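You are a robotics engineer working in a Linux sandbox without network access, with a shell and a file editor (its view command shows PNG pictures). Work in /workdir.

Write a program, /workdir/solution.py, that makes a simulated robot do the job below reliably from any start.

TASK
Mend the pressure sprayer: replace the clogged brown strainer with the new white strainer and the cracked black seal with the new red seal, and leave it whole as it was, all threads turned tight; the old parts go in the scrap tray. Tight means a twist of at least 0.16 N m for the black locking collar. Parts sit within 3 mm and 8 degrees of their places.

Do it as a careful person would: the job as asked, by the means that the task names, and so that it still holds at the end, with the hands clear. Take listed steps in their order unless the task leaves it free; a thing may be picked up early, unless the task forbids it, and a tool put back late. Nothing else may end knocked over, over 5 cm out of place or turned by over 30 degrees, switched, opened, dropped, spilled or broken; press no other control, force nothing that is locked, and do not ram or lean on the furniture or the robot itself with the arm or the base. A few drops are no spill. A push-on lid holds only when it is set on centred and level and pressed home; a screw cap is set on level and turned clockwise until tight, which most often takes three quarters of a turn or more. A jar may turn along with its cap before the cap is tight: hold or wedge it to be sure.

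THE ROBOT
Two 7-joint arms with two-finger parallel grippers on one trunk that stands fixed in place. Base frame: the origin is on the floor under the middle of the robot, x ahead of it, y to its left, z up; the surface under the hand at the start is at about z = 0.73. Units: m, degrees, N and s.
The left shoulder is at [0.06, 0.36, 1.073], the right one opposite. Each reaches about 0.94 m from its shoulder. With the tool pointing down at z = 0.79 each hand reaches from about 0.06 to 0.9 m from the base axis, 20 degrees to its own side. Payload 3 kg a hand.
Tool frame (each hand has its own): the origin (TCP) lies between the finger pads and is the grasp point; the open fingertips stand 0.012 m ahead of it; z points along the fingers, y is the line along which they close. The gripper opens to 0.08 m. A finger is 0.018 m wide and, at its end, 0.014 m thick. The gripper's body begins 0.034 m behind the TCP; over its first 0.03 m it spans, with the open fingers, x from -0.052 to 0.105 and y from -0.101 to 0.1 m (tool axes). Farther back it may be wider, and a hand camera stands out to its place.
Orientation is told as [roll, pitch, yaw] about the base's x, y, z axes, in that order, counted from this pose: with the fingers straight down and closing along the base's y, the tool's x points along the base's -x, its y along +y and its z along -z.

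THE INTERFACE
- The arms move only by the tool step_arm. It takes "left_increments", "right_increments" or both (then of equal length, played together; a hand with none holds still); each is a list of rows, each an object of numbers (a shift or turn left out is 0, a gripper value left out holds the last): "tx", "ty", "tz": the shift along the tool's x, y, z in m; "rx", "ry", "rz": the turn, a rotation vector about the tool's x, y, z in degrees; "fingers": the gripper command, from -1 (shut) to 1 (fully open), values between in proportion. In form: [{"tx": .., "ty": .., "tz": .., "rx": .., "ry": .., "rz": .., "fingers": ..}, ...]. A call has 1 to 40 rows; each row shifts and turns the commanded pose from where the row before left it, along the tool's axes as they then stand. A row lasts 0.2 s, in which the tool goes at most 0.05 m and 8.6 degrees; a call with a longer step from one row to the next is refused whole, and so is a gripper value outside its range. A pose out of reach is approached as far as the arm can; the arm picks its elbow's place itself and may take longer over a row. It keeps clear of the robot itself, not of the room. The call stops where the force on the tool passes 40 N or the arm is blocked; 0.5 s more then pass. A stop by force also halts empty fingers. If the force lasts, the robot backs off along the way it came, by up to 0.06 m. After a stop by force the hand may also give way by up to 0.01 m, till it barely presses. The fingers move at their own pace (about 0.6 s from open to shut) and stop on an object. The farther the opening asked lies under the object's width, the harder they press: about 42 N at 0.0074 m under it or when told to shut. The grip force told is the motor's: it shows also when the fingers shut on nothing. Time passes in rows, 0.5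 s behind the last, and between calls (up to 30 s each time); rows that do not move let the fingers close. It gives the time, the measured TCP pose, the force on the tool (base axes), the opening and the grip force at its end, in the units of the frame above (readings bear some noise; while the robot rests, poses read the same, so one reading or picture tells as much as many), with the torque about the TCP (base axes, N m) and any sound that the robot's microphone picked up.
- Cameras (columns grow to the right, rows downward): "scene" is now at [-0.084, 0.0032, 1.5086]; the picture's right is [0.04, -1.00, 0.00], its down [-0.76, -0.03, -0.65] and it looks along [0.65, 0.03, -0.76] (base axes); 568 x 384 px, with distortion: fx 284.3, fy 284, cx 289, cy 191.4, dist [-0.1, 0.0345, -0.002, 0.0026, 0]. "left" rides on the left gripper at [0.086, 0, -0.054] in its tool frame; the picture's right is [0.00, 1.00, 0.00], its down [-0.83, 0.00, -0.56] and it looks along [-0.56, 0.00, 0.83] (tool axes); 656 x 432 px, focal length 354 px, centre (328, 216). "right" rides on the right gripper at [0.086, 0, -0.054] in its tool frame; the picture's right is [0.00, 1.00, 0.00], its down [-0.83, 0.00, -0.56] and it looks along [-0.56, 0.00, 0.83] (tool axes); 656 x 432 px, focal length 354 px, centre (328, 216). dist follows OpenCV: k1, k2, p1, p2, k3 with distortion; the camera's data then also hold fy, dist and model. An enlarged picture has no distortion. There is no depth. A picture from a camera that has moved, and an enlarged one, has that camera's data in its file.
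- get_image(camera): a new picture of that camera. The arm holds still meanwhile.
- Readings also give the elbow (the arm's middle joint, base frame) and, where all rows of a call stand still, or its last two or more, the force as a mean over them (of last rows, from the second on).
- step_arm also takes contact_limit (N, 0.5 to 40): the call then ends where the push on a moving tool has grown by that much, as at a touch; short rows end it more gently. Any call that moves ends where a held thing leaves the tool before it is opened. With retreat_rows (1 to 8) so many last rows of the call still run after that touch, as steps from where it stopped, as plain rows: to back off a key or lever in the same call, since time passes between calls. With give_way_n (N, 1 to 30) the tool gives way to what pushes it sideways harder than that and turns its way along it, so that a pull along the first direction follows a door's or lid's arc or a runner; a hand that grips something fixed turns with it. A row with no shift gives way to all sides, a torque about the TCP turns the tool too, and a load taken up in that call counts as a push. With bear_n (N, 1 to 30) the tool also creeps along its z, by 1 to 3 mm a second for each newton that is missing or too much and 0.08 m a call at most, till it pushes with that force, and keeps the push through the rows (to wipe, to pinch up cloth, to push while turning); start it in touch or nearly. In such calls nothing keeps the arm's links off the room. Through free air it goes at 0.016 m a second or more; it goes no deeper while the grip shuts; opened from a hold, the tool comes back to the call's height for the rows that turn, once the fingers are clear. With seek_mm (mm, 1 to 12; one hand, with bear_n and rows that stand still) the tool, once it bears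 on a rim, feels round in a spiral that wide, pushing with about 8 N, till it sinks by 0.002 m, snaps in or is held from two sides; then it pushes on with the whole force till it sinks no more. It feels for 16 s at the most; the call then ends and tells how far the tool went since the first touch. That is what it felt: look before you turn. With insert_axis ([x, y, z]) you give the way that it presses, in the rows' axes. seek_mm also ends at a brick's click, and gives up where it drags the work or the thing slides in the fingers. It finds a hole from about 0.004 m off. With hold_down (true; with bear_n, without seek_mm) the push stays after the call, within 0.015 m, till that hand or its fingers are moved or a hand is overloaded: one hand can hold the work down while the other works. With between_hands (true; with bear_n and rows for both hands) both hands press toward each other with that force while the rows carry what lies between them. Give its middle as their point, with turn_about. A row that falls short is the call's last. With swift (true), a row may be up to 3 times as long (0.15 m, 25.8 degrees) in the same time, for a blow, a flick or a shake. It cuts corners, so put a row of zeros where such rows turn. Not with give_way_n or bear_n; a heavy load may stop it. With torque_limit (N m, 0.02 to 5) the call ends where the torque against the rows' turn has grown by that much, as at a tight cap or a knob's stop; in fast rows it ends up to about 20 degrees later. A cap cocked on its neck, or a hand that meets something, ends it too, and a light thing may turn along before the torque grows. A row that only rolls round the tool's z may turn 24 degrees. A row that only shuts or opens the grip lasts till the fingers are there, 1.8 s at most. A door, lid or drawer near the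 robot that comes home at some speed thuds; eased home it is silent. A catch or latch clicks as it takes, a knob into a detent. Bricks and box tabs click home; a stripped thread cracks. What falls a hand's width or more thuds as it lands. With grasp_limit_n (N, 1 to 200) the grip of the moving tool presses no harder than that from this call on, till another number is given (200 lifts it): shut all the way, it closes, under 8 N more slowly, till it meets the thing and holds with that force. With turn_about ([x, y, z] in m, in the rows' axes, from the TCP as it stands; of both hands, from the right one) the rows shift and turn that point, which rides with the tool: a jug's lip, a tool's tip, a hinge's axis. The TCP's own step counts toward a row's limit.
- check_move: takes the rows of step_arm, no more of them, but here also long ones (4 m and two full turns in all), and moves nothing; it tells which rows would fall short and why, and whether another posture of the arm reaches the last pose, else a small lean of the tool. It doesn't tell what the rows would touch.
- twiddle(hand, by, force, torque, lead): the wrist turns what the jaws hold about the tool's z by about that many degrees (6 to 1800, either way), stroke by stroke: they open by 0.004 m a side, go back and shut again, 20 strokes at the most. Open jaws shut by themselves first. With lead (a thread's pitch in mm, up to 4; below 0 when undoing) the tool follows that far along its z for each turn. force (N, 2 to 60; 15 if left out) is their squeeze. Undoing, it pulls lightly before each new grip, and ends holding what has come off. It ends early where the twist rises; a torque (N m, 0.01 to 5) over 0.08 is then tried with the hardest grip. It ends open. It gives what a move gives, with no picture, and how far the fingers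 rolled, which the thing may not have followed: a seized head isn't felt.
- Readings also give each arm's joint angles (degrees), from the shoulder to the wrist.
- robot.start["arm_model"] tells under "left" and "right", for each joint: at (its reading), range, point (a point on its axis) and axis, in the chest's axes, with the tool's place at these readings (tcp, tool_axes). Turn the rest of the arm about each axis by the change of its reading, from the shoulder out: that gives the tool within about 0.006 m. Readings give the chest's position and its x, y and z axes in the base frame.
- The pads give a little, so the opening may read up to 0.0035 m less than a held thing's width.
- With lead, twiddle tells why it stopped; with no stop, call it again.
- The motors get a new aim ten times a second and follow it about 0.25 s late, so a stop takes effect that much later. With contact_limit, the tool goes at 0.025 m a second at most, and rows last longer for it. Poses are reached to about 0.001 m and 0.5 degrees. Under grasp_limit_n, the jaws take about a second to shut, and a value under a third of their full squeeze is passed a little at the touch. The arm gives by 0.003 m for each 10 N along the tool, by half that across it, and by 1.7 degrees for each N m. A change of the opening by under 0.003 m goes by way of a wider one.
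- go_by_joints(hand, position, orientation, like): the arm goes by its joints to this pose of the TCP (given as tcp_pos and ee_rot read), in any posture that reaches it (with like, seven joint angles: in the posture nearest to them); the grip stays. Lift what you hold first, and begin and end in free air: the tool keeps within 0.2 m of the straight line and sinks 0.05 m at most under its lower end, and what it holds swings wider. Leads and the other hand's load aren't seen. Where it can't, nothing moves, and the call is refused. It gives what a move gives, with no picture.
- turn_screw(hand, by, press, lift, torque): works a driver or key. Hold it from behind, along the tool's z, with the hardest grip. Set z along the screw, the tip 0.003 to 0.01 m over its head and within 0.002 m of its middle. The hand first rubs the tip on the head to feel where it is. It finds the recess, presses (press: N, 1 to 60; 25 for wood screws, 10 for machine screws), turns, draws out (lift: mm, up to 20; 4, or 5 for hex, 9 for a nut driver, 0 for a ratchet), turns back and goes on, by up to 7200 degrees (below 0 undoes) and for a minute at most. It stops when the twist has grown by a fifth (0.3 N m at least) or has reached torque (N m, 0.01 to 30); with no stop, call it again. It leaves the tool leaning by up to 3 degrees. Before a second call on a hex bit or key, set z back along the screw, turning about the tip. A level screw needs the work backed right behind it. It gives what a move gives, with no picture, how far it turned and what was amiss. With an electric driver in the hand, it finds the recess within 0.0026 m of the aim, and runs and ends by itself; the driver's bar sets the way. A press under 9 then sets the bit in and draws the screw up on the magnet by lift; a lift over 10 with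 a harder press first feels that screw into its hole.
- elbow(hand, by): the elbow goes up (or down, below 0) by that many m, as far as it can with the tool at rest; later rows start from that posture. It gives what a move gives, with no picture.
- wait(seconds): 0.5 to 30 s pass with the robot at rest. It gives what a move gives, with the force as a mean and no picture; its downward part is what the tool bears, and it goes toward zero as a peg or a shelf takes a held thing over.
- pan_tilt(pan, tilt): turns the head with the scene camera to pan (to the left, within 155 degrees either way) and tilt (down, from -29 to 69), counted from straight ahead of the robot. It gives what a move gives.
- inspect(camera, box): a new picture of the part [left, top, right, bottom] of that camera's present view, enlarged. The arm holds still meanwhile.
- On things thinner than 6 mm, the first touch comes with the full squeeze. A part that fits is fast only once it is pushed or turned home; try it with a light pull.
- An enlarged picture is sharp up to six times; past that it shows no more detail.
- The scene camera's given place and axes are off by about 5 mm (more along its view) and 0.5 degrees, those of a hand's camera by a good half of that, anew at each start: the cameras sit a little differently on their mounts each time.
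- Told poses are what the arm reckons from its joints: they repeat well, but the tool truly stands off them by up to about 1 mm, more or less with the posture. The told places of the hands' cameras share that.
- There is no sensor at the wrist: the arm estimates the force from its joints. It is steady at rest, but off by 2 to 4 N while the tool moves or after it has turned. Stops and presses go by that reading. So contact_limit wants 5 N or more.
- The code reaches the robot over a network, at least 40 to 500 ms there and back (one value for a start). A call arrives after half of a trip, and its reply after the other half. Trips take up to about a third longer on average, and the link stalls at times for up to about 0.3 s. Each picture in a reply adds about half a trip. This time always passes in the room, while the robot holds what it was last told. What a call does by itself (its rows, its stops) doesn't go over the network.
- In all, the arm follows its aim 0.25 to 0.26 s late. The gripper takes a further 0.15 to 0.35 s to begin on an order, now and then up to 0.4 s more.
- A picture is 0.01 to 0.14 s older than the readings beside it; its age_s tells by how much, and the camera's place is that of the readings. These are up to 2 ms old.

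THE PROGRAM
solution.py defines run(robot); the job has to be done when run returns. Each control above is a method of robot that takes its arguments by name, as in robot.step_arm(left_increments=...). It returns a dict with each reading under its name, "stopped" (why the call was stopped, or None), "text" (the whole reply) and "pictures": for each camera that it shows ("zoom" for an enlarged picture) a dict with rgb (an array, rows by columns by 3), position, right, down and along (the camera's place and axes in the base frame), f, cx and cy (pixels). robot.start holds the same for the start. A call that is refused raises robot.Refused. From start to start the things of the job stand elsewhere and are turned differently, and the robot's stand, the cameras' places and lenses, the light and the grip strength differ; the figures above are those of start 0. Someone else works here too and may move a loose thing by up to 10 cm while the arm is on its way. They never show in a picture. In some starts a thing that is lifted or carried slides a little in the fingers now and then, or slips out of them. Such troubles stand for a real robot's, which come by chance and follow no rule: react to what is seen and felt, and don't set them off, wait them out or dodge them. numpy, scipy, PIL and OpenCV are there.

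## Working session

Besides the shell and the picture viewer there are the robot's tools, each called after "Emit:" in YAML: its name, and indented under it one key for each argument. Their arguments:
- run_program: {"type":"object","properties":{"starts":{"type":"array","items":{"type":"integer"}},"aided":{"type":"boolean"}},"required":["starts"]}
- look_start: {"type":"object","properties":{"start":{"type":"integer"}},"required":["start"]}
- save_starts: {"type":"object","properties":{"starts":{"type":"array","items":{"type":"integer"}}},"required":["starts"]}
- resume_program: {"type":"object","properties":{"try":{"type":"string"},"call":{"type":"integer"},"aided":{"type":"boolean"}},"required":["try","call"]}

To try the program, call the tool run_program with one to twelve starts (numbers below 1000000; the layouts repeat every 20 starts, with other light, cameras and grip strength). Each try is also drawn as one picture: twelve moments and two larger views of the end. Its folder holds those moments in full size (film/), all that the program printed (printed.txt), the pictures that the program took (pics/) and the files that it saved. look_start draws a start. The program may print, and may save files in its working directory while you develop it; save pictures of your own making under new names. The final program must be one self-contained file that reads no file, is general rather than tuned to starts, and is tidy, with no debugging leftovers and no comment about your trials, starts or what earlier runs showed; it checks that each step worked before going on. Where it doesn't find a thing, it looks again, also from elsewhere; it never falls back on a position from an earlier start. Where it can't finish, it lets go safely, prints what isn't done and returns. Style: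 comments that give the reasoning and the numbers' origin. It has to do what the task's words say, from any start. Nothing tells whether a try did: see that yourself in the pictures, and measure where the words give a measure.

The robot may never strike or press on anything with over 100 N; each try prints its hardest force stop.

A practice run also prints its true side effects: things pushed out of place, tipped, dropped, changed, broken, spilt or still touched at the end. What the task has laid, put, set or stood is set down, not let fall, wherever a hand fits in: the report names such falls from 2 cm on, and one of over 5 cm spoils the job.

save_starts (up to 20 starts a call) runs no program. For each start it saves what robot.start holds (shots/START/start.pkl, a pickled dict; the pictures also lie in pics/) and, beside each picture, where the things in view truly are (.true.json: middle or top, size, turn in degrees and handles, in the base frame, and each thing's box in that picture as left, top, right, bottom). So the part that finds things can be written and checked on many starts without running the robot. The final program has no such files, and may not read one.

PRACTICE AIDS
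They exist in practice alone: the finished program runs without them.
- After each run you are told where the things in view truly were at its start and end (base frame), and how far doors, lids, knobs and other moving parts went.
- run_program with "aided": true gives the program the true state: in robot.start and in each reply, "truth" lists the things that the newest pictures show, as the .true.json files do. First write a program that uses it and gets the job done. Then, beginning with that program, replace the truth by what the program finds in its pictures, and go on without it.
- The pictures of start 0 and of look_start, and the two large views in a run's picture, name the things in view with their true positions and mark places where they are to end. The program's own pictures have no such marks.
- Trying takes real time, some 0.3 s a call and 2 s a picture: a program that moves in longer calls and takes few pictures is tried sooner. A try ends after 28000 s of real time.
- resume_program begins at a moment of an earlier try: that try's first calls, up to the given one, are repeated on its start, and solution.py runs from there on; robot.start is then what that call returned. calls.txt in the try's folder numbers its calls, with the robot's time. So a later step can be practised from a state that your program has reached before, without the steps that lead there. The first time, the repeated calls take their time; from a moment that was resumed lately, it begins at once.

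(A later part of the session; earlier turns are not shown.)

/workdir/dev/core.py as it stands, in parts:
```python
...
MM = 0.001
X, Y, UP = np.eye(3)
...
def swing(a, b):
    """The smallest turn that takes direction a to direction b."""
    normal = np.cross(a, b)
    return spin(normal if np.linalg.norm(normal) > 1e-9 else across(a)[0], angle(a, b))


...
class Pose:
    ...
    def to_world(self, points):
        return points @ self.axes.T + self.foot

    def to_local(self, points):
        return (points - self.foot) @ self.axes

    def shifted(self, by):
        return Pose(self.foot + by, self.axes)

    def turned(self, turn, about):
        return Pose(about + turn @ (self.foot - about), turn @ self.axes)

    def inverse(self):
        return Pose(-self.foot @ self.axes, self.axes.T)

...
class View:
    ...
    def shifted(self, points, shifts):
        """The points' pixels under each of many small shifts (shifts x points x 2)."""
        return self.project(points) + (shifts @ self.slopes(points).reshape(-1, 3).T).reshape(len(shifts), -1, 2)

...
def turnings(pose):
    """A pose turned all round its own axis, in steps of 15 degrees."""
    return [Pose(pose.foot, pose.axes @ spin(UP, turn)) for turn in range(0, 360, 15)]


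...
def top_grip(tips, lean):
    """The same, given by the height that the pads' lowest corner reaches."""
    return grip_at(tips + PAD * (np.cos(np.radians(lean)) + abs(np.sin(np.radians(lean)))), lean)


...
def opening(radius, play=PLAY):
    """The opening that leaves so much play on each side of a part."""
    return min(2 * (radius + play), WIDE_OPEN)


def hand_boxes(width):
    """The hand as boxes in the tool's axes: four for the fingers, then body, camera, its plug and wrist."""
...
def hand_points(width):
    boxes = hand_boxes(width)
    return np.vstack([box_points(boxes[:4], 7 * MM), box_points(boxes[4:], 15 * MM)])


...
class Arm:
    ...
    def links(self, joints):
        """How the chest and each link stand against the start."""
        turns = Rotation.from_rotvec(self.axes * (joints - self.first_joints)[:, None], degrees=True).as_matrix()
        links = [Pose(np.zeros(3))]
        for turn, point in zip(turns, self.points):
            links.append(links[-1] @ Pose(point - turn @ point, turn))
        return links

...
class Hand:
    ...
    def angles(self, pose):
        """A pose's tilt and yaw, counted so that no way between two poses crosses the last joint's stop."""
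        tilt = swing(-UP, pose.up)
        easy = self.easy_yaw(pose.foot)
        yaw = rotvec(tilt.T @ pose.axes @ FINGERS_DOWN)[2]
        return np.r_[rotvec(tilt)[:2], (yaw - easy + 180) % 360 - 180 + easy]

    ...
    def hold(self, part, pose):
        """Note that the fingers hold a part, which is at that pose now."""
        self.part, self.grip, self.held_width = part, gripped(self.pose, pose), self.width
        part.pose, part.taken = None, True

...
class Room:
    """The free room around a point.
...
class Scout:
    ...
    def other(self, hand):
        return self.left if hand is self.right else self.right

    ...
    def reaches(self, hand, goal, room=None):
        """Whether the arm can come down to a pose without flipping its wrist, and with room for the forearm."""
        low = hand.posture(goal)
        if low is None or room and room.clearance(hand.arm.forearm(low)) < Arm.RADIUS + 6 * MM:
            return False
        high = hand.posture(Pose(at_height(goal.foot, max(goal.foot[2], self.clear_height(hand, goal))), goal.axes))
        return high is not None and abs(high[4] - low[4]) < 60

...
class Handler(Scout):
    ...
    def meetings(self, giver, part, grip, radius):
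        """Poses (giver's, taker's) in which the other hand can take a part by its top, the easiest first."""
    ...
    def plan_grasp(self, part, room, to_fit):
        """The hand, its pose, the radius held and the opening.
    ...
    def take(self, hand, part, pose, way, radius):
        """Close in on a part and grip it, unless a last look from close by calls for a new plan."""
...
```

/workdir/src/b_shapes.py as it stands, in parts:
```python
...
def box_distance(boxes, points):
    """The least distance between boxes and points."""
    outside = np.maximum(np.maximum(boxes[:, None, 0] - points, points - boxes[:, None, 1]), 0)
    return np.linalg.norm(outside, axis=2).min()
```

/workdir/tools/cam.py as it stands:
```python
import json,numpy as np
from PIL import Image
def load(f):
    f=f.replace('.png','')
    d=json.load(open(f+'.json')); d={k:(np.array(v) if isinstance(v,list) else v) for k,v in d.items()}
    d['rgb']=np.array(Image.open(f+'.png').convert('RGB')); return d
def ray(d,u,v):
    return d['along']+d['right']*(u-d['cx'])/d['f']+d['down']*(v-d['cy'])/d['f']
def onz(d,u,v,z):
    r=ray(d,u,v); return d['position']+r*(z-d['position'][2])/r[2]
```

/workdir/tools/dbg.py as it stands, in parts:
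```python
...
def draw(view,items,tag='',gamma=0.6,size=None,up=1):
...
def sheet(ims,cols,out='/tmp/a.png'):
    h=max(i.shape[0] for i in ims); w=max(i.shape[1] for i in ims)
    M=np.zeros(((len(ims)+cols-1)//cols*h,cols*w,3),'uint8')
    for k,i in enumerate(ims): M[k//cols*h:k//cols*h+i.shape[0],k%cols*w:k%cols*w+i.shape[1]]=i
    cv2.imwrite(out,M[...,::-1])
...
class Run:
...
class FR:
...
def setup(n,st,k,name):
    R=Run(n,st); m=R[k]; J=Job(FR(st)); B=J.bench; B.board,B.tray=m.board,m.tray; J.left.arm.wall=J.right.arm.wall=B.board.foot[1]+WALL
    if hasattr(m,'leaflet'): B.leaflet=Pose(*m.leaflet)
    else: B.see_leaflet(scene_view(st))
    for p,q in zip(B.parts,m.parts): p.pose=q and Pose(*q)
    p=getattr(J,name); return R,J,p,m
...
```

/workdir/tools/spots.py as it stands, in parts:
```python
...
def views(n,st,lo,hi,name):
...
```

```bash
cd /workdir && ./py - <<'EOF'
from dbg import *
R,J,p,m=setup(24,78,137,'pump')
B=J.bench
print('N',B.board.foot, 'range',np.array(FR(78).start['arm_model']['left']['range']).T, np.array(FR(78).start['arm_model']['right']['range']).T)
room=Room(B,m.views,p.pose.to_world(p.shape.middle),p)
J.setbacks=3
h,g,r,w=J.plan_grasp(p,room,True)
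print(h.name,h.angles(g),(g.foot-B.board.foot)/MM,r,w)
for sb in (1,2,3,4):
    J.setbacks=sb
    h,g,r,w=J.plan_grasp(p,room,True); print(sb,h.name,h.angles(g),(g.foot-B.board.foot)/MM,r,w)
    grip=g.inverse()@p.pose
    for rr in (r,0.0143):
        M=J.meetings(h,p,grip,rr); t=J.other(h)
        print(len(M),[(int(J.reaches(h,a)),int(J.reaches(t,b.shifted(-b.up*.1))),int(J.reaches(t,b))) for a,b in M[:60:3]])
T=np.load('runs/024_start77/track.npy'); print(T[97:105,[0,2,3,4,8,9,10,11,12,13,14]])
EOF
```

```text
N [0.41 0.14 0.74] range [[-164.  -99. -164.    6. -164.  -33. -209.]
 [ 164.   99.  164.  174.  164.  179.  119.]] [[-164.  -99. -164.    6. -164.  -33. -209.]
 [ 164.   99.  164.  174.  164.  179.  119.]]
left [   7.66   15.53 -145.88] [108.1   28.66  24.82] 0.0135 0.049
1 left [   7.66   15.53 -145.88] [108.1   28.66  24.82] 0.0135 0.049
120 [(1, 1, 1), (1, 1, 1), (1, 1, 1), (1, 1, 1), (1, 1, 1), (1, 1, 1), (1, 1, 1), (0, 1, 1), (0, 1, 1), (0, 1, 1), (1, 1, 1), (0, 1, 1), (1, 1, 1), (0, 1, 1), (1, 1, 1), (0, 1, 1), (0, 1, 1), (1, 1, 1), (0, 1, 1), (1, 1, 1)]
120 [(1, 1, 1), (1, 1, 1), (1, 1, 1), (1, 1, 1), (1, 1, 1), (1, 1, 1), (1, 1, 1), (0, 1, 1), (0, 1, 1), (0, 1, 1), (1, 1, 1), (0, 1, 1), (1, 1, 1), (0, 1, 1), (1, 1, 1), (0, 1, 1), (0, 1, 1), (1, 1, 1), (0, 1, 1), (1, 1, 1)]
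2 left [   7.66   15.53 -145.88] [108.1   28.66  24.82] 0.0135 0.049
120 [(1, 1, 1), (1, 1, 1), (1, 1, 1), (1, 1, 1), (1, 1, 1), (1, 1, 1), (1, 1, 1), (0, 1, 1), (0, 1, 1), (0, 1, 1), (1, 1, 1), (0, 1, 1), (1, 1, 1), (0, 1, 1), (1, 1, 1), (0, 1, 1), (0, 1, 1), (1, 1, 1), (0, 1, 1), (1, 1, 1)]
120 [(1, 1, 1), (1, 1, 1), (1, 1, 1), (1, 1, 1), (1, 1, 1), (1, 1, 1), (1, 1, 1), (0, 1, 1), (0, 1, 1), (0, 1, 1), (1, 1, 1), (0, 1, 1), (1, 1, 1), (0, 1, 1), (1, 1, 1), (0, 1, 1), (0, 1, 1), (1, 1, 1), (0, 1, 1), (1, 1, 1)]
3 left [   7.66   15.53 -145.88] [108.1   28.66  24.82] 0.0135 0.049
120 [(1, 1, 1), (1, 1, 1), (1, 1, 1), (1, 1, 1), (1, 1, 1), (1, 1, 1), (1, 1, 1), (0, 1, 1), (0, 1, 1), (0, 1, 1), (1, 1, 1), (0, 1, 1), (1, 1, 1), (0, 1, 1), (1, 1, 1), (0, 1, 1), (0, 1, 1), (1, 1, 1), (0, 1, 1), (1, 1, 1)]
120 [(1, 1, 1), (1, 1, 1), (1, 1, 1), (1, 1, 1), (1, 1, 1), (1, 1, 1), (1, 1, 1), (0, 1, 1), (0, 1, 1), (0, 1, 1), (1, 1, 1), (0, 1, 1), (1, 1, 1), (0, 1, 1), (1, 1, 1), (0, 1, 1), (0, 1, 1), (1, 1, 1), (0, 1, 1), (1, 1, 1)]
4 left [   7.66   15.53 -145.88] [108.1   28.66  24.82] 0.0135 0.049
120 [(1, 1, 1), (1, 1, 1), (1, 1, 1), (1, 1, 1), (1, 1, 1), (1, 1, 1), (1, 1, 1), (0, 1, 1), (0, 1, 1), (0, 1, 1), (1, 1, 1), (0, 1, 1), (1, 1, 1), (0, 1, 1), (1, 1, 1), (0, 1, 1), (0, 1, 1), (1, 1, 1), (0, 1, 1), (1, 1, 1)]
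120 [(1, 1, 1), (1, 1, 1), (1, 1, 1), (1, 1, 1), (1, 1, 1), (1, 1, 1), (1, 1, 1), (0, 1, 1), (0, 1, 1), (0, 1, 1), (1, 1, 1), (0, 1, 1), (1, 1, 1), (0, 1, 1), (1, 1, 1), (0, 1, 1), (0, 1, 1), (1, 1, 1), (0, 1, 1), (1, 1, 1)]
[[130.     0.35   0.38   1.06  -2.8  -48.1   -0.3  161.1    0.1   66.7  -40.5 ]
 [131.     0.35   0.38   0.81  48.9    0.3  -51.1  173.7    3.1    6.   -42.6 ]
 [132.     0.35   0.38   0.81  48.9    0.2  -51.   173.8    3.1    6.1  -42.6 ]
 [134.     0.35   0.38   0.81  49.1    1.1  -52.   172.3   -3.9    9.2  -36.6 ]
 [135.     0.35   0.38   0.78  32.1   10.5  -23.3  169.    35.4    4.7  -63.7 ]
 [136.     0.35   0.38   0.78  28.9   11.5  -19.4  168.5   38.1    4.   -65.8 ]
 [137.     0.35   0.38   0.78  28.9   11.5  -19.4  168.5   38.1    4.   -65.8 ]
 [138.     0.35   0.38   0.82  57.1   -4.2  -66.9  171.7  -27.1   13.2  -20.6 ]]
```

```bash
cd /workdir && cat src/b_shapes.py | sed -n 60,120p; ./py - <<'EOF'
from dbg import *
R,J,p,m=setup(24,78,137,'pump')
B=J.bench
room=Room(B,m.views,p.pose.to_world(p.shape.middle),p)
J.setbacks=3
h,g,r,w=J.plan_grasp(p,room,True)
planned=p.pose; seen=R[118+20].pose
print((g.inverse()@planned).foot/MM,(g.inverse()@planned).up,planned.up,seen.up, planned.to_local(g.foot)/MM)
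held_at = UP * planned.to_local(g.foot)[2]
correction = seen.to_world(held_at) - planned.to_world(held_at)
g2=g.turned(swing(planned.up, seen.up), g.foot).shifted(np.maximum(correction, [-1, -1, -MM]))
h.pose=h.aim=g2; h.width=.0286; h.hold(p,seen); t=J.other(h)
print(h.grip.foot/MM,h.grip.up)
M=J.meetings(h,p,h.grip,.0143)
print(len(M),[(int(J.reaches(h,a)),int(J.reaches(t,b.shifted(-b.up*.1))),int(J.reaches(t,b))) for a,b in M[:60:3]])
for dz in (0,.5,1,-.5):
  for grip in (h.grip.shifted(UP*dz*MM),h.grip.shifted(X*dz*MM)):
    giving=grip.inverse(); radius=.0143
    points = giving.to_world(np.vstack([hand_points(2 * radius), hand_points(opening(radius))]))
    boxes = np.vstack([hand_boxes(2 * p.rim)[:4], hand_boxes(opening(p.rim))])
    print(dz,np.array([box_distance(boxes, take.to_local(points)) for take in turnings(top_grip(p.deep, 0))]).max()/MM)
a=J.left.arm
for j4 in (160,164,168,174):
    L=a.links(np.array([0,0,0,j4,0,70,0.])); print(j4,np.linalg.norm(L[5].to_world(a.points[5])-a.points[1]))
EOF
```

```text
    """A loose part of the sprayer. Lengths are given in mm, heights from the part's foot.

    `tinted`: the height from which up it shows its colour. `tilts`: at which it may lie or lean.
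    `seat`: its foot's height over the neck's rim when it is in place.
    `rim`: the radius at which it is held from the top; the fingertips then reach down to `deep`,
    or to `shallow` where it sits on a part as wide as itself.
    """

    def __init__(self, name, colour, shape, tinted, tilts, seat, rim, deep, shallow):
        self.name, self.colour, self.shape = name, colour, shape
        self.seat, self.rim, self.deep, self.shallow = seat * MM, rim * MM, deep * MM, shallow * MM
        # Its straight stretches that are long enough to be held, as (low, high, radius).
        self.bands = [(z, z + dz, r) for (r, z), (_, dz) in zip(shape.outline, shape.steps) if dz > 7.5 * MM]
        self.skin, self.tint = shape.skin(), shape.skin(low=tinted * MM)
        self.attitudes = [np.eye(3), spin(X, 180)]
        self.attitudes += [spin(UP, a) @ spin(X, tilt) for tilt in tilts for a in range(0, 360, 10 * len(tilts))]
        self.rests = [axes[:, 2] for axes in self.attitudes if not 0.2 < abs(axes[2, 2]) < 0.99]
        self.see_through = colour == "white"        # the floor shows through the clean strainer's mesh
        self.pose = None                    # where it was last seen at rest
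        self.lost_at = None                 # where it slipped out of the fingers
        self.taken = False                  # whether a hand has had it
        self.brought = False                # whether a hand has set out to fit it


def strainer(name, colour):
    return Part(name, colour, STRAINER, 75, [86.5], -75, 23, 72, 77)


def seal(name, colour):
    return Part(name, colour, SEAL, 0, [45, 135], 6, 23, 2, 6)


def pump():
    return Part("pump", "yellow", PUMP, 107, [83], -60, 15.5, 102, 102)


def collar():
    return Part("collar", "black", COLLAR, 0, [35, 90], -10.9, 28.4, 23.5, 23.5)


def box_points(boxes, spacing):
    """Points spread over the faces of boxes."""
    points = []
    for low, high in boxes:
        lines = [np.linspace(a, b, int((b - a) / spacing) + 2) for a, b in zip(low, high)]
        grid = np.stack(np.meshgrid(*lines), axis=-1).reshape(-1, 3)
        points.append(grid[((grid == low) | (grid == high)).any(axis=1)])
    return np.vstack(points)


def lowest_corner(boxes, axes):
    """The height of the lowest corner of boxes that are given in the axes."""
    return np.minimum(boxes[:, 0] * axes[2], boxes[:, 1] * axes[2]).sum(axis=1).min()


def box_distance(boxes, points):
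    """The least distance between boxes and points."""
    outside = np.maximum(np.maximum(boxes[:, None, 0] - points, points - boxes[:, None, 1]), 0)
    return np.linalg.norm(outside, axis=2).min()


[-34.8  -11.01  21.52] [ 0.91  0.33 -0.25] [0.98 0.22 0.02] [0.98 0.22 0.02] [-0.8  11.73 40.71]
[-37.02  -0.    22.13] [ 0.96  0.   -0.27]
0 []
0 0.0
0 0.0
0.5 0.0
0.5 0.0
1 0.0
1 0.0
-0.5 0.0
-0.5 0.0
160 0.29188647348047586
164 0.2694220152002221
168 0.24677183089779478
174 0.21260838896705245
```

```bash
cd /workdir && grep -n -B4 -A12 "does not reach" runs/024_start75/log.txt | cut -c1-200; echo; grep -n -B6 -A3 "is not in sight" runs/024_start76/log.txt | cut -c1-200; echo; grep -n -B7 -A8 "no longer where" runs/024_start70/log.txt | cut -c1-200
```

```text
206-#419 749s    rec r123 shown new seal OK 0.91 sc 0.76 0.63 tint 0.99 [131.6 -65.5 -179.7] tilt 0.52 err [0.9 1.0 -3.7] ttilt 0
207-#419 749s    fit r125 look_for SEAL 0.91 [130.5 -67.3 -175.7] tilt 0.50
208-#428 765s    fit r126 leaflet_face LEAFLET 0.94 [215.1 -127.8 -183.9] tilt 0.00
209-#428 765s    choose r127 left cost 3.55 clear 14.18 [-3.9 9.7 20.9] [131.1 -67.0 15.6] [23.0 64.0]
210:#429 769s !!! Mishap the left arm does not reach that far
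211-#429 769s install new seal
212-#429 769s pick_up new seal
213-#429 769s find new seal
214-#432 772s    rec r128 shown new seal OK 0.79 sc 0.74 0.65 tint 0.97 [131.2 -67.2 -176.5] tilt 0.65 err [0.4 -0.7 -0.4] ttilt 0
215-#435 780s    rec r130 shown new seal OK 0.91 sc 0.74 0.59 tint 0.98 [131.2 -67.2 -177.2] tilt 0.37 err [0.4 -0.7 -1.1] ttilt 0
216-#435 780s    fit r132 look_for SEAL 0.92 [131.1 -67.3 -177.0] tilt 0.37
217-#462 826s    fit r133 leaflet_face LEAFLET 0.81 [214.9 -127.3 -182.9] tilt 0.00
218-#462 826s    choose r134 left cost 4.85 clear 14.67 [-5.2 8.9 29.4] [131.6 -66.9 15.7] [23.0 64.0]
219-#465 841s take left new seal
220-#467 842s    rec r135 take new seal OK 0.95 sc 0.73 0.55 tint 0.99 [130.6 -67.2 -175.6] tilt 0.45 err [-0.1 -0.7 0.5] ttilt 0
221-#469 846s    feel 40.00 left -0.18 off [-0.0 0.2 -0.2] F [-0.4 -1.0 0.9]
222-#470 848s    shut left True 45.00

193-#452 869s    fit r124 leaflet_face LEAFLET 1.00 [238.1 -91.7 -183.9] tilt 0.00
194-#452 869s put_down right
195-#452 869s    choose r125 right cost 2.83 clear 16.05 [-0.1 0.1 77.8] [88.1 -254.5 14.5]
196-#456 876s    grip r126 new seal 0.98 [-0.1 0.1 14.6] was [0.0 0.1 14.5] lean [0.1 -0.0] err [-0.0 -0.1 0.0] ttilt 0
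197-#458 881s      > step_arm stopped in row 6 (right hand): TOUCH
198-#458 881s    feel 32.00 left 5.91 off [0.8 0.7 0.0] F [0.6 -1.3 1.6]
199:#460 885s !!! Mishap the place for the new seal is not in sight
200-#460 885s install new seal
201-#466 895s    rec r127 see_on_tank new seal NO 0.43 sc 0.37 tint 0.02 [0.3 -0.2 -3.7] tilt 6.30 err [-90.2 253.9 169.8] ttilt 10
202-#466 895s find new seal

135-#273 452s    rec r74 shown new strainer OK 0.67 sc 0.72 0.58 tint 0.93 [108.5 -153.1 -174.5] tilt 3.73 err [-0.9 -2.6 2.0] ttilt 0
136-#276 458s    rec r76 shown new strainer OK 0.83 sc 0.73 0.34 tint 0.87 [112.2 -146.6 -178.0] tilt 0.96 err [1.3 1.0 -1.3] ttilt 0
137-#276 458s    fit r78 look_for STRAINER 0.84 [110.2 -148.1 -176.3] tilt 0.15
138-#285 470s    fit r79 leaflet_face LEAFLET 0.98 [231.6 -78.9 -183.7] tilt 0.00
139-#285 470s    choose r80 right cost 0.02 clear 22.14 [-0.1 -0.0 91.1] [110.2 -147.9 83.7] [23.0 64.0]
140-#288 480s take right new strainer
141-#290 481s    rec r82 take new strainer NO 0.21 sc 0.17 0.21 tint 0.61 [107.9 -136.4 -95.4] tilt 169.63 err [20.2 -9.4 17.9] ttilt 87
142:#290 481s !!! Mishap the new strainer is no longer where it was
143-#291 483s install new strainer
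144-#291 483s pick_up new strainer
145-#291 483s find new strainer
146-#295 488s    rec r83 shown new strainer NO 0.36 sc 0.42 0.31 tint 0.02 [101.8 -158.2 -177.3] tilt 20.24 err [-4.3 -35.9 17.8] ttilt 87
147-#295 488s    rec r85 shown new strainer OK 0.86 sc 0.70 0.33 tint 0.83 [65.9 -99.7 -153.9] tilt 87.29 err [-0.2 -0.6 3.3] ttilt 87
148-#298 495s    rec r87 shown new strainer OK 0.78 sc 0.61 0.38 tint 0.84 [65.1 -99.3 -155.5] tilt 86.87 err [-1.1 -0.2 2.0] ttilt 87
149-#298 495s    fit r89 look_for STRAINER 0.84 [65.9 -99.4 -156.6] tilt 86.07
150-#325 537s    fit r90 leaflet_face LEAFLET 0.91 [231.1 -79.7 -183.0] tilt 0.00
--
155-#332 558s    choose r94 left cost 24.50 clear 14.32 [19.8 22.0 -73.4] [87.2 -120.4 27.7] [18.5 59.0]
156-#336 568s take left new strainer
157-#339 570s    rec r95 take new strainer OK 0.76 sc 0.62 0.47 tint 0.77 [65.6 -100.8 -164.6] tilt 81.49 err [0.2 -0.4 -3.2] ttilt 87
158-#339 570s    take way [0.0 0.0 1.0]
159-#340 572s    choose r97 left cost 24.28 clear 10.88 [14.9 20.9 -71.8] [82.9 -118.1 27.3] [18.5 59.0]
160-#344 584s take left new strainer
161-#347 587s    rec r98 take new strainer NO 0.57 sc 0.54 0.45 tint 0.33 [67.7 -102.1 -165.0] tilt 76.16 err [1.8 -1.2 0.3] ttilt 87
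162:#347 587s !!! Mishap the new strainer is no longer where it was
163-#348 589s install new strainer
164-#348 589s pick_up new strainer
165-#348 589s find new strainer
166-#352 594s    rec r100 shown new strainer OK 0.91 sc 0.74 0.53 tint 0.94 [66.1 -98.2 -156.0] tilt 87.60 err [-0.2 0.8 0.9] ttilt 87
167-#355 599s    rec r102 shown new strainer OK 0.81 sc 0.68 0.41 tint 0.62 [65.3 -99.5 -156.2] tilt 86.68 err [-1.0 -0.6 1.4] ttilt 87
168-#355 599s    fit r104 look_for STRAINER 0.92 [66.3 -98.6 -158.3] tilt 87.01
169-#382 639s    fit r105 leaflet_face LEAFLET 0.92 [231.6 -78.3 -182.8] tilt 0.00
170-#382 639s    choose r106 left cost 21.31 clear 16.52 [20.7 22.5 -73.2] [83.3 -116.9 27.7] [18.5 59.0]
```

```bash
cd /workdir && sed -n 272,292p runs/024_start70/calls.txt | cut -c1-200; ./py - <<'EOF'
from dbg import *
R=Run(24,70)
m=R[80]
ims=[draw(v,[],'survey',size=(500,330)) for v in m.views]+[draw(R[82].views[0],[],'take',size=(500,330))]
sheet(ims,2)
T=np.load('runs/024_start70/track.npy'); k=(T[:,0]>=283)&(T[:,0]<=291); print(np.c_[T[k][:,:2],(T[k][:,15:18]-m.board.foot)*1000,T[k][:,21:]])
EOF
```

```text
272 452.4 s wait
273 452.7 s inspect
274 456.4 s go_by_joints
275 457.7 s wait
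276 458.0 s inspect
277 460.9 s go_by_joints
278 462.2 s wait
279 462.5 s inspect
280 464.5 s go_by_joints
281 465.7 s wait
282 466.1 s inspect
283 468.4 s go_by_joints
284 469.7 s wait
285 470.0 s inspect
286 476.1 s step_arm
287 478.1 s go_by_joints
288 479.7 s step_arm
289 480.9 s wait
290 481.2 s inspect
291 482.7 s step_arm
292 484.3 s step_arm
[[ 283.    468.4   106.71  -63.03  360.84   48.2    23.2     1.9    85.1   -32.9    80.1   -95.4 ]
 [ 284.    469.7   106.71  -63.03  360.64   48.1    23.2     1.9    85.1   -32.8    80.1   -95.3 ]
 [ 286.    476.1   106.71  -63.03  360.64   48.1    23.2     1.9    85.1   -32.8    80.1   -95.3 ]
 [ 287.    478.1   111.11 -148.73  306.64   36.1    12.9    -1.3   105.6     0.2    61.5   -56.3 ]
 [ 288.    479.7   110.81 -149.23  129.64   34.8    27.3     0.    112.8    -0.2    40.    -56.2 ]
 [ 289.    480.9   110.71 -149.03  128.84   34.8    27.3     0.    112.9    -0.2    39.9   -56.2 ]
 [ 291.    482.7   110.81 -148.03  128.04   34.9    27.5     0.    112.7    -0.2    39.9   -56.1 ]]
```

View /tmp/a.png

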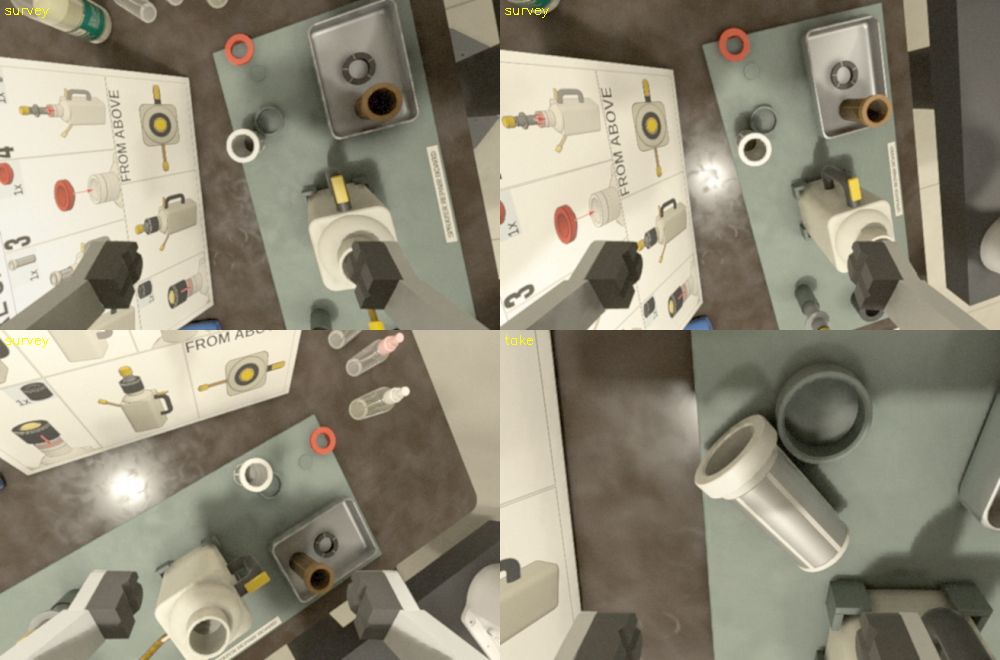

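```bash
cd /workdir && grep -n "lower_into" runs/024_start76/log.txt | cut -c1-200; grep -h "fit.*lower_into STRAINER" runs/02[34]_*/log.txt | awk '{print $7}' | paste - - | sort | tr '\n' ';'
```

```text
59:#118 238s lower_into left
169:#405 782s lower_into right
189:#440 847s lower_into right
191:#443 854s    fit r122 lower_into STRAINER 0.23 [-0.2 0.4 -75.0] tilt 0.00
192:#443 854s    fit r123 lower_into STRAINER 0.32 [-1.6 -4.4 -75.0] tilt 0.00
221:#522 1000s lower_into left
223:#525 1008s    fit r146 lower_into NECK 0.80 [-0.6 0.2 0.1] tilt 0.00
224:#525 1008s    fit r147 lower_into NECK 0.80 [-0.6 0.2 0.1] tilt 0.00
226:#528 1012s    fit r149 lower_into NECK 0.83 [-0.4 0.2 0.1] tilt 0.00
227:#528 1012s    fit r150 lower_into NECK 0.89 [-0.1 0.2 0.0] tilt 0.00
246:#580 1108s lower_into right
248:#583 1115s    fit r164 lower_into STRAINER 0.82 [-0.1 -0.2 -74.8] tilt 0.00
249:#583 1115s    fit r165 lower_into STRAINER 0.82 [-0.1 -0.2 -74.8] tilt 0.00
251:#586 1119s    fit r167 lower_into STRAINER 0.86 [-0.0 -0.1 -74.8] tilt 0.00
252:#586 1119s    fit r168 lower_into STRAINER 0.94 [-0.0 0.1 -74.9] tilt 0.00
0.23	0.32;0.72	0.72;0.77	0.77;0.77	0.77;0.77	0.81;0.78	0.78;0.79	0.79;0.80	0.80;0.80	0.80;0.80	0.83;0.81	0.35;0.81	0.81;0.81	0.81;0.81	0.81;0.81	0.83;0.81	0.84;0.82	0.82;0.83	0.83;0.83	0.83;0.84	0.84;0.84	0.84;0.84	0.85;0.84	0.86;0.85	0.73;0.85	0.82;0.85	0.85;0.85	0.85;0.85	0.86;0.86	0.86;0.86	0.86;0.86	0.86;0.86	0.87;0.86	0.94;0.87	0.87;0.88	0.86;0.89	0.89;0.89	0.89;0.89	0.89;0.90	0.83;0.90	0.83;0.91	0.91;0.92	0.93;0.93	0.93;0.93	0.94;0.98	0.90;
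```

```bash
cd /workdir && sed -n 165,222p runs/024_start76/log.txt | cut -c1-180
```

```text
#401 774s    rec r107 take new strainer OK 0.93 sc 0.76 0.39 tint 0.74 [128.7 -141.8 -175.6] tilt 0.43 err [-0.1 -0.8 0.4] ttilt 0
#403 779s    feel 40.00 left -0.22 off [-0.3 -0.3 -0.2] F [1.9 -1.6 -0.4]
#404 781s    shut right True 45.10
#404 781s    take way [0.0 0.0 1.0]
#405 782s lower_into right
#406 786s      > step_arm heard: thud | stopped in row 15 (right hand): the held thing left the tool
#407 788s !!! Mishap the new strainer slipped out of the fingers
#407 788s install new strainer
#413 797s    rec r109 see_on_tank new strainer OK 0.46 sc 0.40 tint 0.66 [-1.3 -2.1 -81.5] tilt 5.92 err [-98.8 107.8 94.2] ttilt 0
#413 797s    fit r110 see_on_tank STRAINER 0.47 [-1.3 -1.9 -81.5] tilt 5.86
#413 797s    fit r111 see_on_tank STRAINER 0.41 [-0.4 0.5 -75.0] tilt 0.00
#413 797s install new seal
#413 797s pick_up new seal
#413 797s find new seal
#419 808s    rec r112 shown new seal OK 0.74 sc 0.72 0.64 tint 0.91 [125.2 -247.6 -177.2] tilt 7.99 err [0.6 -0.4 -1.8] ttilt 0
#422 813s    rec r114 shown new seal OK 0.91 sc 0.76 0.55 tint 0.98 [125.0 -246.3 -178.4] tilt 0.29 err [1.1 0.4 -2.9] ttilt 0
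#422 813s    fit r116 look_for SEAL 0.93 [123.9 -246.8 -176.3] tilt 0.29
#431 827s    fit r117 leaflet_face LEAFLET 0.95 [236.9 -91.7 -183.8] tilt 0.00
#431 827s    choose r118 right cost 0.36 clear 18.72 [-0.3 0.1 73.0] [124.0 -246.8 14.0] [23.0 64.0]
#434 837s take right new seal
#436 838s    rec r119 take new seal OK 0.96 sc 0.74 0.47 tint 0.98 [123.3 -247.4 -175.9] tilt 0.84 err [-0.6 -0.6 -0.4] ttilt 0
#438 843s    feel 40.00 left 0.45 off [0.8 -0.1 0.4] F [1.0 -3.3 -0.6]
#439 846s    shut right True 45.10
#439 846s    take way [0.0 0.0 1.0]
#440 847s lower_into right
#443 854s    grip r121 new seal 0.94 [0.0 0.1 14.5] was [0.2 -0.0 14.9] lean [0.2 0.1] err [-0.5 -0.6 -0.7] ttilt 1
#443 854s    fit r122 lower_into STRAINER 0.23 [-0.2 0.4 -75.0] tilt 0.00
#443 854s    fit r123 lower_into STRAINER 0.32 [-1.6 -4.4 -75.0] tilt 0.00
#452 869s    fit r124 leaflet_face LEAFLET 1.00 [238.1 -91.7 -183.9] tilt 0.00
#452 869s put_down right
#452 869s    choose r125 right cost 2.83 clear 16.05 [-0.1 0.1 77.8] [88.1 -254.5 14.5]
#456 876s    grip r126 new seal 0.98 [-0.1 0.1 14.6] was [0.0 0.1 14.5] lean [0.1 -0.0] err [-0.0 -0.1 0.0] ttilt 0
#458 881s      > step_arm stopped in row 6 (right hand): TOUCH
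#458 881s    feel 32.00 left 5.91 off [0.8 0.7 0.0] F [0.6 -1.3 1.6]
#460 885s !!! Mishap the place for the new seal is not in sight
#460 885s install new seal
#466 895s    rec r127 see_on_tank new seal NO 0.43 sc 0.37 tint 0.02 [0.3 -0.2 -3.7] tilt 6.30 err [-90.2 253.9 169.8] ttilt 10
#466 895s find new seal
#471 904s    rec r128 shown new seal OK 0.66 sc 0.73 0.63 tint 0.97 [90.7 -253.6 -176.5] tilt 1.98 err [0.6 0.2 -3.0] ttilt 10
#474 909s    rec r130 shown new seal OK 0.95 sc 0.75 0.55 tint 0.99 [91.6 -252.7 -178.9] tilt 8.94 err [2.6 1.1 -5.5] ttilt 10
#474 909s    fit r132 look_for SEAL 0.91 [88.7 -253.7 -173.5] tilt 9.71
#474 909s install new strainer
#479 918s    rec r133 see_on_tank new strainer NO 0.39 sc 0.43 tint 0.64 [-0.8 -3.1 -82.0] tilt 6.56 err [-98.4 107.2 93.8] ttilt 0
#479 918s pick_up new strainer
#479 918s find new strainer
#483 925s    rec r135 shown new strainer NO 0.42 sc 0.25 0.38 tint 0.94 [16.7 -19.1 -93.0] tilt 170.39 err [-72.9 83.5 -1.4] ttilt 0
#483 925s    rec r136 shown new strainer OK 0.76 sc 0.72 0.57 tint 0.99 [95.8 -104.7 -176.5] tilt 0.48 err [-0.3 0.7 -0.5] ttilt 0
#486 932s    rec r138 shown new strainer OK 0.94 sc 0.77 0.45 tint 0.95 [94.6 -106.7 -175.5] tilt 0.33 err [-1.1 -0.8 0.5] ttilt 0
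#486 932s    fit r140 look_for STRAINER 0.94 [95.2 -106.3 -177.2] tilt 0.60
#513 979s    fit r141 leaflet_face LEAFLET 0.83 [235.4 -90.9 -183.3] tilt 0.00
#513 979s    choose r142 left cost 0.06 clear 23.61 [-0.5 0.4 -186.9] [95.7 -105.6 82.8] [23.0 64.0]
#516 990s take left new strainer
#518 992s    rec r143 take new strainer OK 0.93 sc 0.70 0.37 tint 0.88 [96.4 -106.5 -175.5] tilt 0.33 err [0.5 -0.6 0.5] ttilt 0
#520 997s    feel 40.00 left -0.18 off [0.3 -0.7 -0.2] F [-0.1 0.2 0.7]
#521 999s    shut left True 45.10
#521 999s    take way [0.0 0.0 1.0]
#522 1000s lower_into left
#525 1008s    grip r145 new strainer 0.84 [0.8 -1.5 83.4] was [0.1 -0.0 83.8] lean [-0.9 1.2] err [-1.3 0.2 0.7] ttilt 1
```

```bash
cd /workdir; sed -n '/^CHANCE/,/^$/p;/^def recognise/,/^$/p' src/c_vision.py; sed -n '/^def recognise/,$p' src/c_vision.py | tail -22;  grep -h "rec r.* see_on_tank" runs/02[0234]_*/log.txt | python3 -c "
import sys,re,collections
D=collections.defaultdict(list)
for l in sys.stdin:
    m=re.search(r'see_on_tank (.*?) (OK|NO) ([\d.]+) sc (.*?) tint ([\d.]+).*?tilt ([\d.]+)(?: err \[(.*?)\])?',l)
    e=m[7] and max(abs(float(x)) for x in m[7].split())
    D[m[1],m[2],'?' if e is None else 'true' if e<12 else 'false'].append('%s/%s'%(m[3][1:],m[5][1:] if m[5]<'1' else '1'))
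for k in sorted(D): print(k,len(D[k]),*sorted(D[k])[:12] if k[1]=='OK' else sorted(D[k])[-12:])
"
```

```text
CHANCE = 0.25                   # other things' edges supply about so many
FOUND = 0.4                     # enough where the thing is expected
SURE = 0.6                      # enough where it may be anywhere

def recognise(views, part, guess, reach, leans, others=(), either_end=False, least=0.35):
    """A part's pose near a guess, or None where its edges match by less than `least` or its colour is missing."""
    shape, found = part.shape, []
    middle = guess.to_world(shape.middle)
    for flip in (0, 180) if either_end else (0,):
        poses = leanings(guess.turned(spin(guess.axes[:, 0], flip), middle), middle, leans)
        _, pose = best_match(views, shape, poses, lattice(reach, 2 * MM), 1.2 * MM, others)
        poses = leanings(pose, pose.to_world(shape.middle), [4])
        _, pose = best_match(views, shape, poses, lattice([2 * MM] * 3, MM), 0.6 * MM, others)
        fit = Fit(views, shape, pose, 3 * MM, 5, others)
        found.append((fit.score, fit))
    score, fit = best_first(found)[0]
    shown = score > least and fit.share > 0.45 and tint_share(views, part, fit.pose, others) > 0.4
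    return fit.pose if shown else None

def recognise(views, part, guess, reach, leans, others=(), either_end=False, least=0.35):
    """A part's pose near a guess, or None where its edges match by less than `least` or its colour is missing."""
    shape, found = part.shape, []
    middle = guess.to_world(shape.middle)
    for flip in (0, 180) if either_end else (0,):
        poses = leanings(guess.turned(spin(guess.axes[:, 0], flip), middle), middle, leans)
        _, pose = best_match(views, shape, poses, lattice(reach, 2 * MM), 1.2 * MM, others)
        poses = leanings(pose, pose.to_world(shape.middle), [4])
        _, pose = best_match(views, shape, poses, lattice([2 * MM] * 3, MM), 0.6 * MM, others)
        fit = Fit(views, shape, pose, 3 * MM, 5, others)
        found.append((fit.score, fit))
    score, fit = best_first(found)[0]
    shown = score > least and fit.share > 0.45 and tint_share(views, part, fit.pose, others) > 0.4
    return fit.pose if shown else None


('collar', 'NO', 'false') 21 .32/.74 .32/.76 .34/.59 .37/.65 .37/.76 .38/.48 .40/.59 .40/.66 .40/.76 .41/.73 .42/.62 .42/.67
('collar', 'OK', 'true') 73 .81/.90 .83/.82 .84/.89 .85/.90 .85/.95 .85/.95 .86/.77 .86/.80 .86/.84 .86/.96 .87/.78 .87/.82
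('new seal', 'NO', 'false') 11 .43/.02 .44/.00 .45/.01 .46/.01 .47/.01 .49/.01 .50/.00 .51/.00 .52/.00 .53/.00 .57/.01
('new seal', 'OK', 'true') 42 .88/.99 .91/.93 .91/.97 .91/.98 .91/.98 .92/.93 .92/.94 .92/.94 .92/.96 .92/.96 .92/.97 .92/.98
('new strainer', 'NO', 'false') 6 .35/.60 .38/.61 .39/.64 .39/.64 .39/.69 .40/.60
('new strainer', 'OK', 'false') 1 .46/.66
('new strainer', 'OK', 'true') 43 .68/.74 .81/.76 .83/.73 .83/.75 .83/.76 .83/.76 .84/.72 .84/.72 .84/.73 .84/.73 .84/.74 .84/.79
('old seal', 'NO', '?') 4 .15/.16 .18/.12 .20/.13 .58/.02
('old seal', 'NO', 'false') 9 .22/.33 .30/.25 .35/.31 .48/.03 .59/.02 .62/.08 .64/.01 .65/.02 .72/.02
('old seal', 'OK', 'true') 39 .78/.84 .79/.82 .80/.89 .81/.73 .82/.67 .82/.90 .82/.91 .84/.78 .84/.80 .84/.82 .84/.82 .84/.88
('old strainer', 'NO', '?') 9 .36/.01 .37/.00 .37/.01 .39/.00 .39/.01 .42/.00 .43/.00 .43/.01 .43/.01
('old strainer', 'NO', 'false') 3 .34/.01 .36/.01 .41/.00
('old strainer', 'OK', 'true') 38 .71/.92 .79/.91 .83/.92 .84/.64 .84/.88 .84/.91 .84/.92 .84/.93 .84/.94 .85/.83 .85/.91 .85/.92
('pump', 'NO', 'false') 24 .30/.03 .30/.07 .31/.01 .32/.00 .33/.00 .34/.06 .35/.03 .36/.03 .36/.09 .37/.02 .39/.09 .47/.07
('pump', 'OK', 'true') 78 .76/.91 .78/.90 .79/.89 .80/.91 .82/.83 .82/.86 .82/.87 .82/.87 .82/.87 .82/.89 .82/.90 .83/.85
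```

```bash
cd /workdir && grep -h "fit r.* see_on_tank" runs/02[0234]_*/log.txt | python3 -c "
import sys,re,collections
D=collections.defaultdict(list)
L=[re.search(r'see_on_tank (\w+) ([\d.]+) \[(.*?)\]',l) for l in sys.stdin]
for a,b in zip(L[::2],L[1::2]): D[a[1]].append((max(float(a[2]),float(b[2])),float(a[3].split()[2])))
for k in D: print(k,len(D[k]),sorted(x[0] for x in D[k])[:5],'z',sorted(x[1] for x in D[k])[:4],sorted(x[1] for x in D[k])[-4:])
print(sorted(x[1] for x in D['COLLAR']))
"; grep -h "fit.*lower_into" runs/02[0234]_*/log.txt | awk '{print $6,$7}' | paste - - | awk '{m=($2>$4)?$2:$4; print $1,m}' | sort | awk '{c[$1]++; if(c[$1]<=8) printf "%s %s; ",$1,$2}'
```

```text
COLLAR 73 [0.82, 0.82, 0.84, 0.84, 0.85] z [-11.4, -11.4, -11.2, -11.2] [-0.7, -0.7, -0.3, -0.2]
PUMP 78 [0.76, 0.81, 0.82, 0.82, 0.83] z [-61.2, -61.1, -60.9, -60.8] [-59.9, -59.9, -59.9, -59.7]
SEAL 81 [0.79, 0.8, 0.81, 0.81, 0.82] z [5.7, 5.8, 5.8, 5.9] [6.7, 6.7, 6.7, 6.9]
STRAINER 82 [0.47, 0.8, 0.81, 0.81, 0.82] z [-81.5, -77.2, -75.2, -74.8] [-74.1, -74.0, -74.0, -73.8]
[-11.4, -11.4, -11.2, -11.2, -11.2, -11.2, -11.1, -11.1, -11.1, -11.1, -11.1, -11.1, -11.0, -11.0, -11.0, -10.9, -10.9, -10.9, -10.9, -10.8, -10.8, -10.8, -10.8, -10.8, -10.7, -10.7, -10.7, -10.7, -10.6, -10.6, -10.6, -10.5, -10.5, -10.5, -10.5, -10.4, -10.3, -10.3, -10.3, -10.1, -1.4, -1.3, -1.3, -1.3, -1.3, -1.3, -1.3, -1.3, -1.2, -1.2, -1.2, -1.1, -1.1, -1.1, -1.1, -1.1, -1.1, -1.1, -1.1, -1.0, -1.0, -1.0, -1.0, -1.0, -1.0, -0.9, -0.9, -0.9, -0.8, -0.7, -0.7, -0.3, -0.2]
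NECK 0.68; NECK 0.70; NECK 0.71; NECK 0.71; NECK 0.74; NECK 0.76; NECK 0.76; NECK 0.77; PUMP 0.72; PUMP 0.74; PUMP 0.74; PUMP 0.75; PUMP 0.75; PUMP 0.76; PUMP 0.77; PUMP 0.77; SEAL 0.63; SEAL 0.64; SEAL 0.64; SEAL 0.67; SEAL 0.69; SEAL 0.70; SEAL 0.70; SEAL 0.70; STAND 0.63; STAND 0.63; STAND 0.66; STAND 0.67; STAND 0.67; STAND 0.67; STAND 0.68; STAND 0.68; STRAINER 0.32; STRAINER 0.72; STRAINER 0.74; STRAINER 0.77; STRAINER 0.77; STRAINER 0.78; STRAINER 0.79; STRAINER 0.79; 
```

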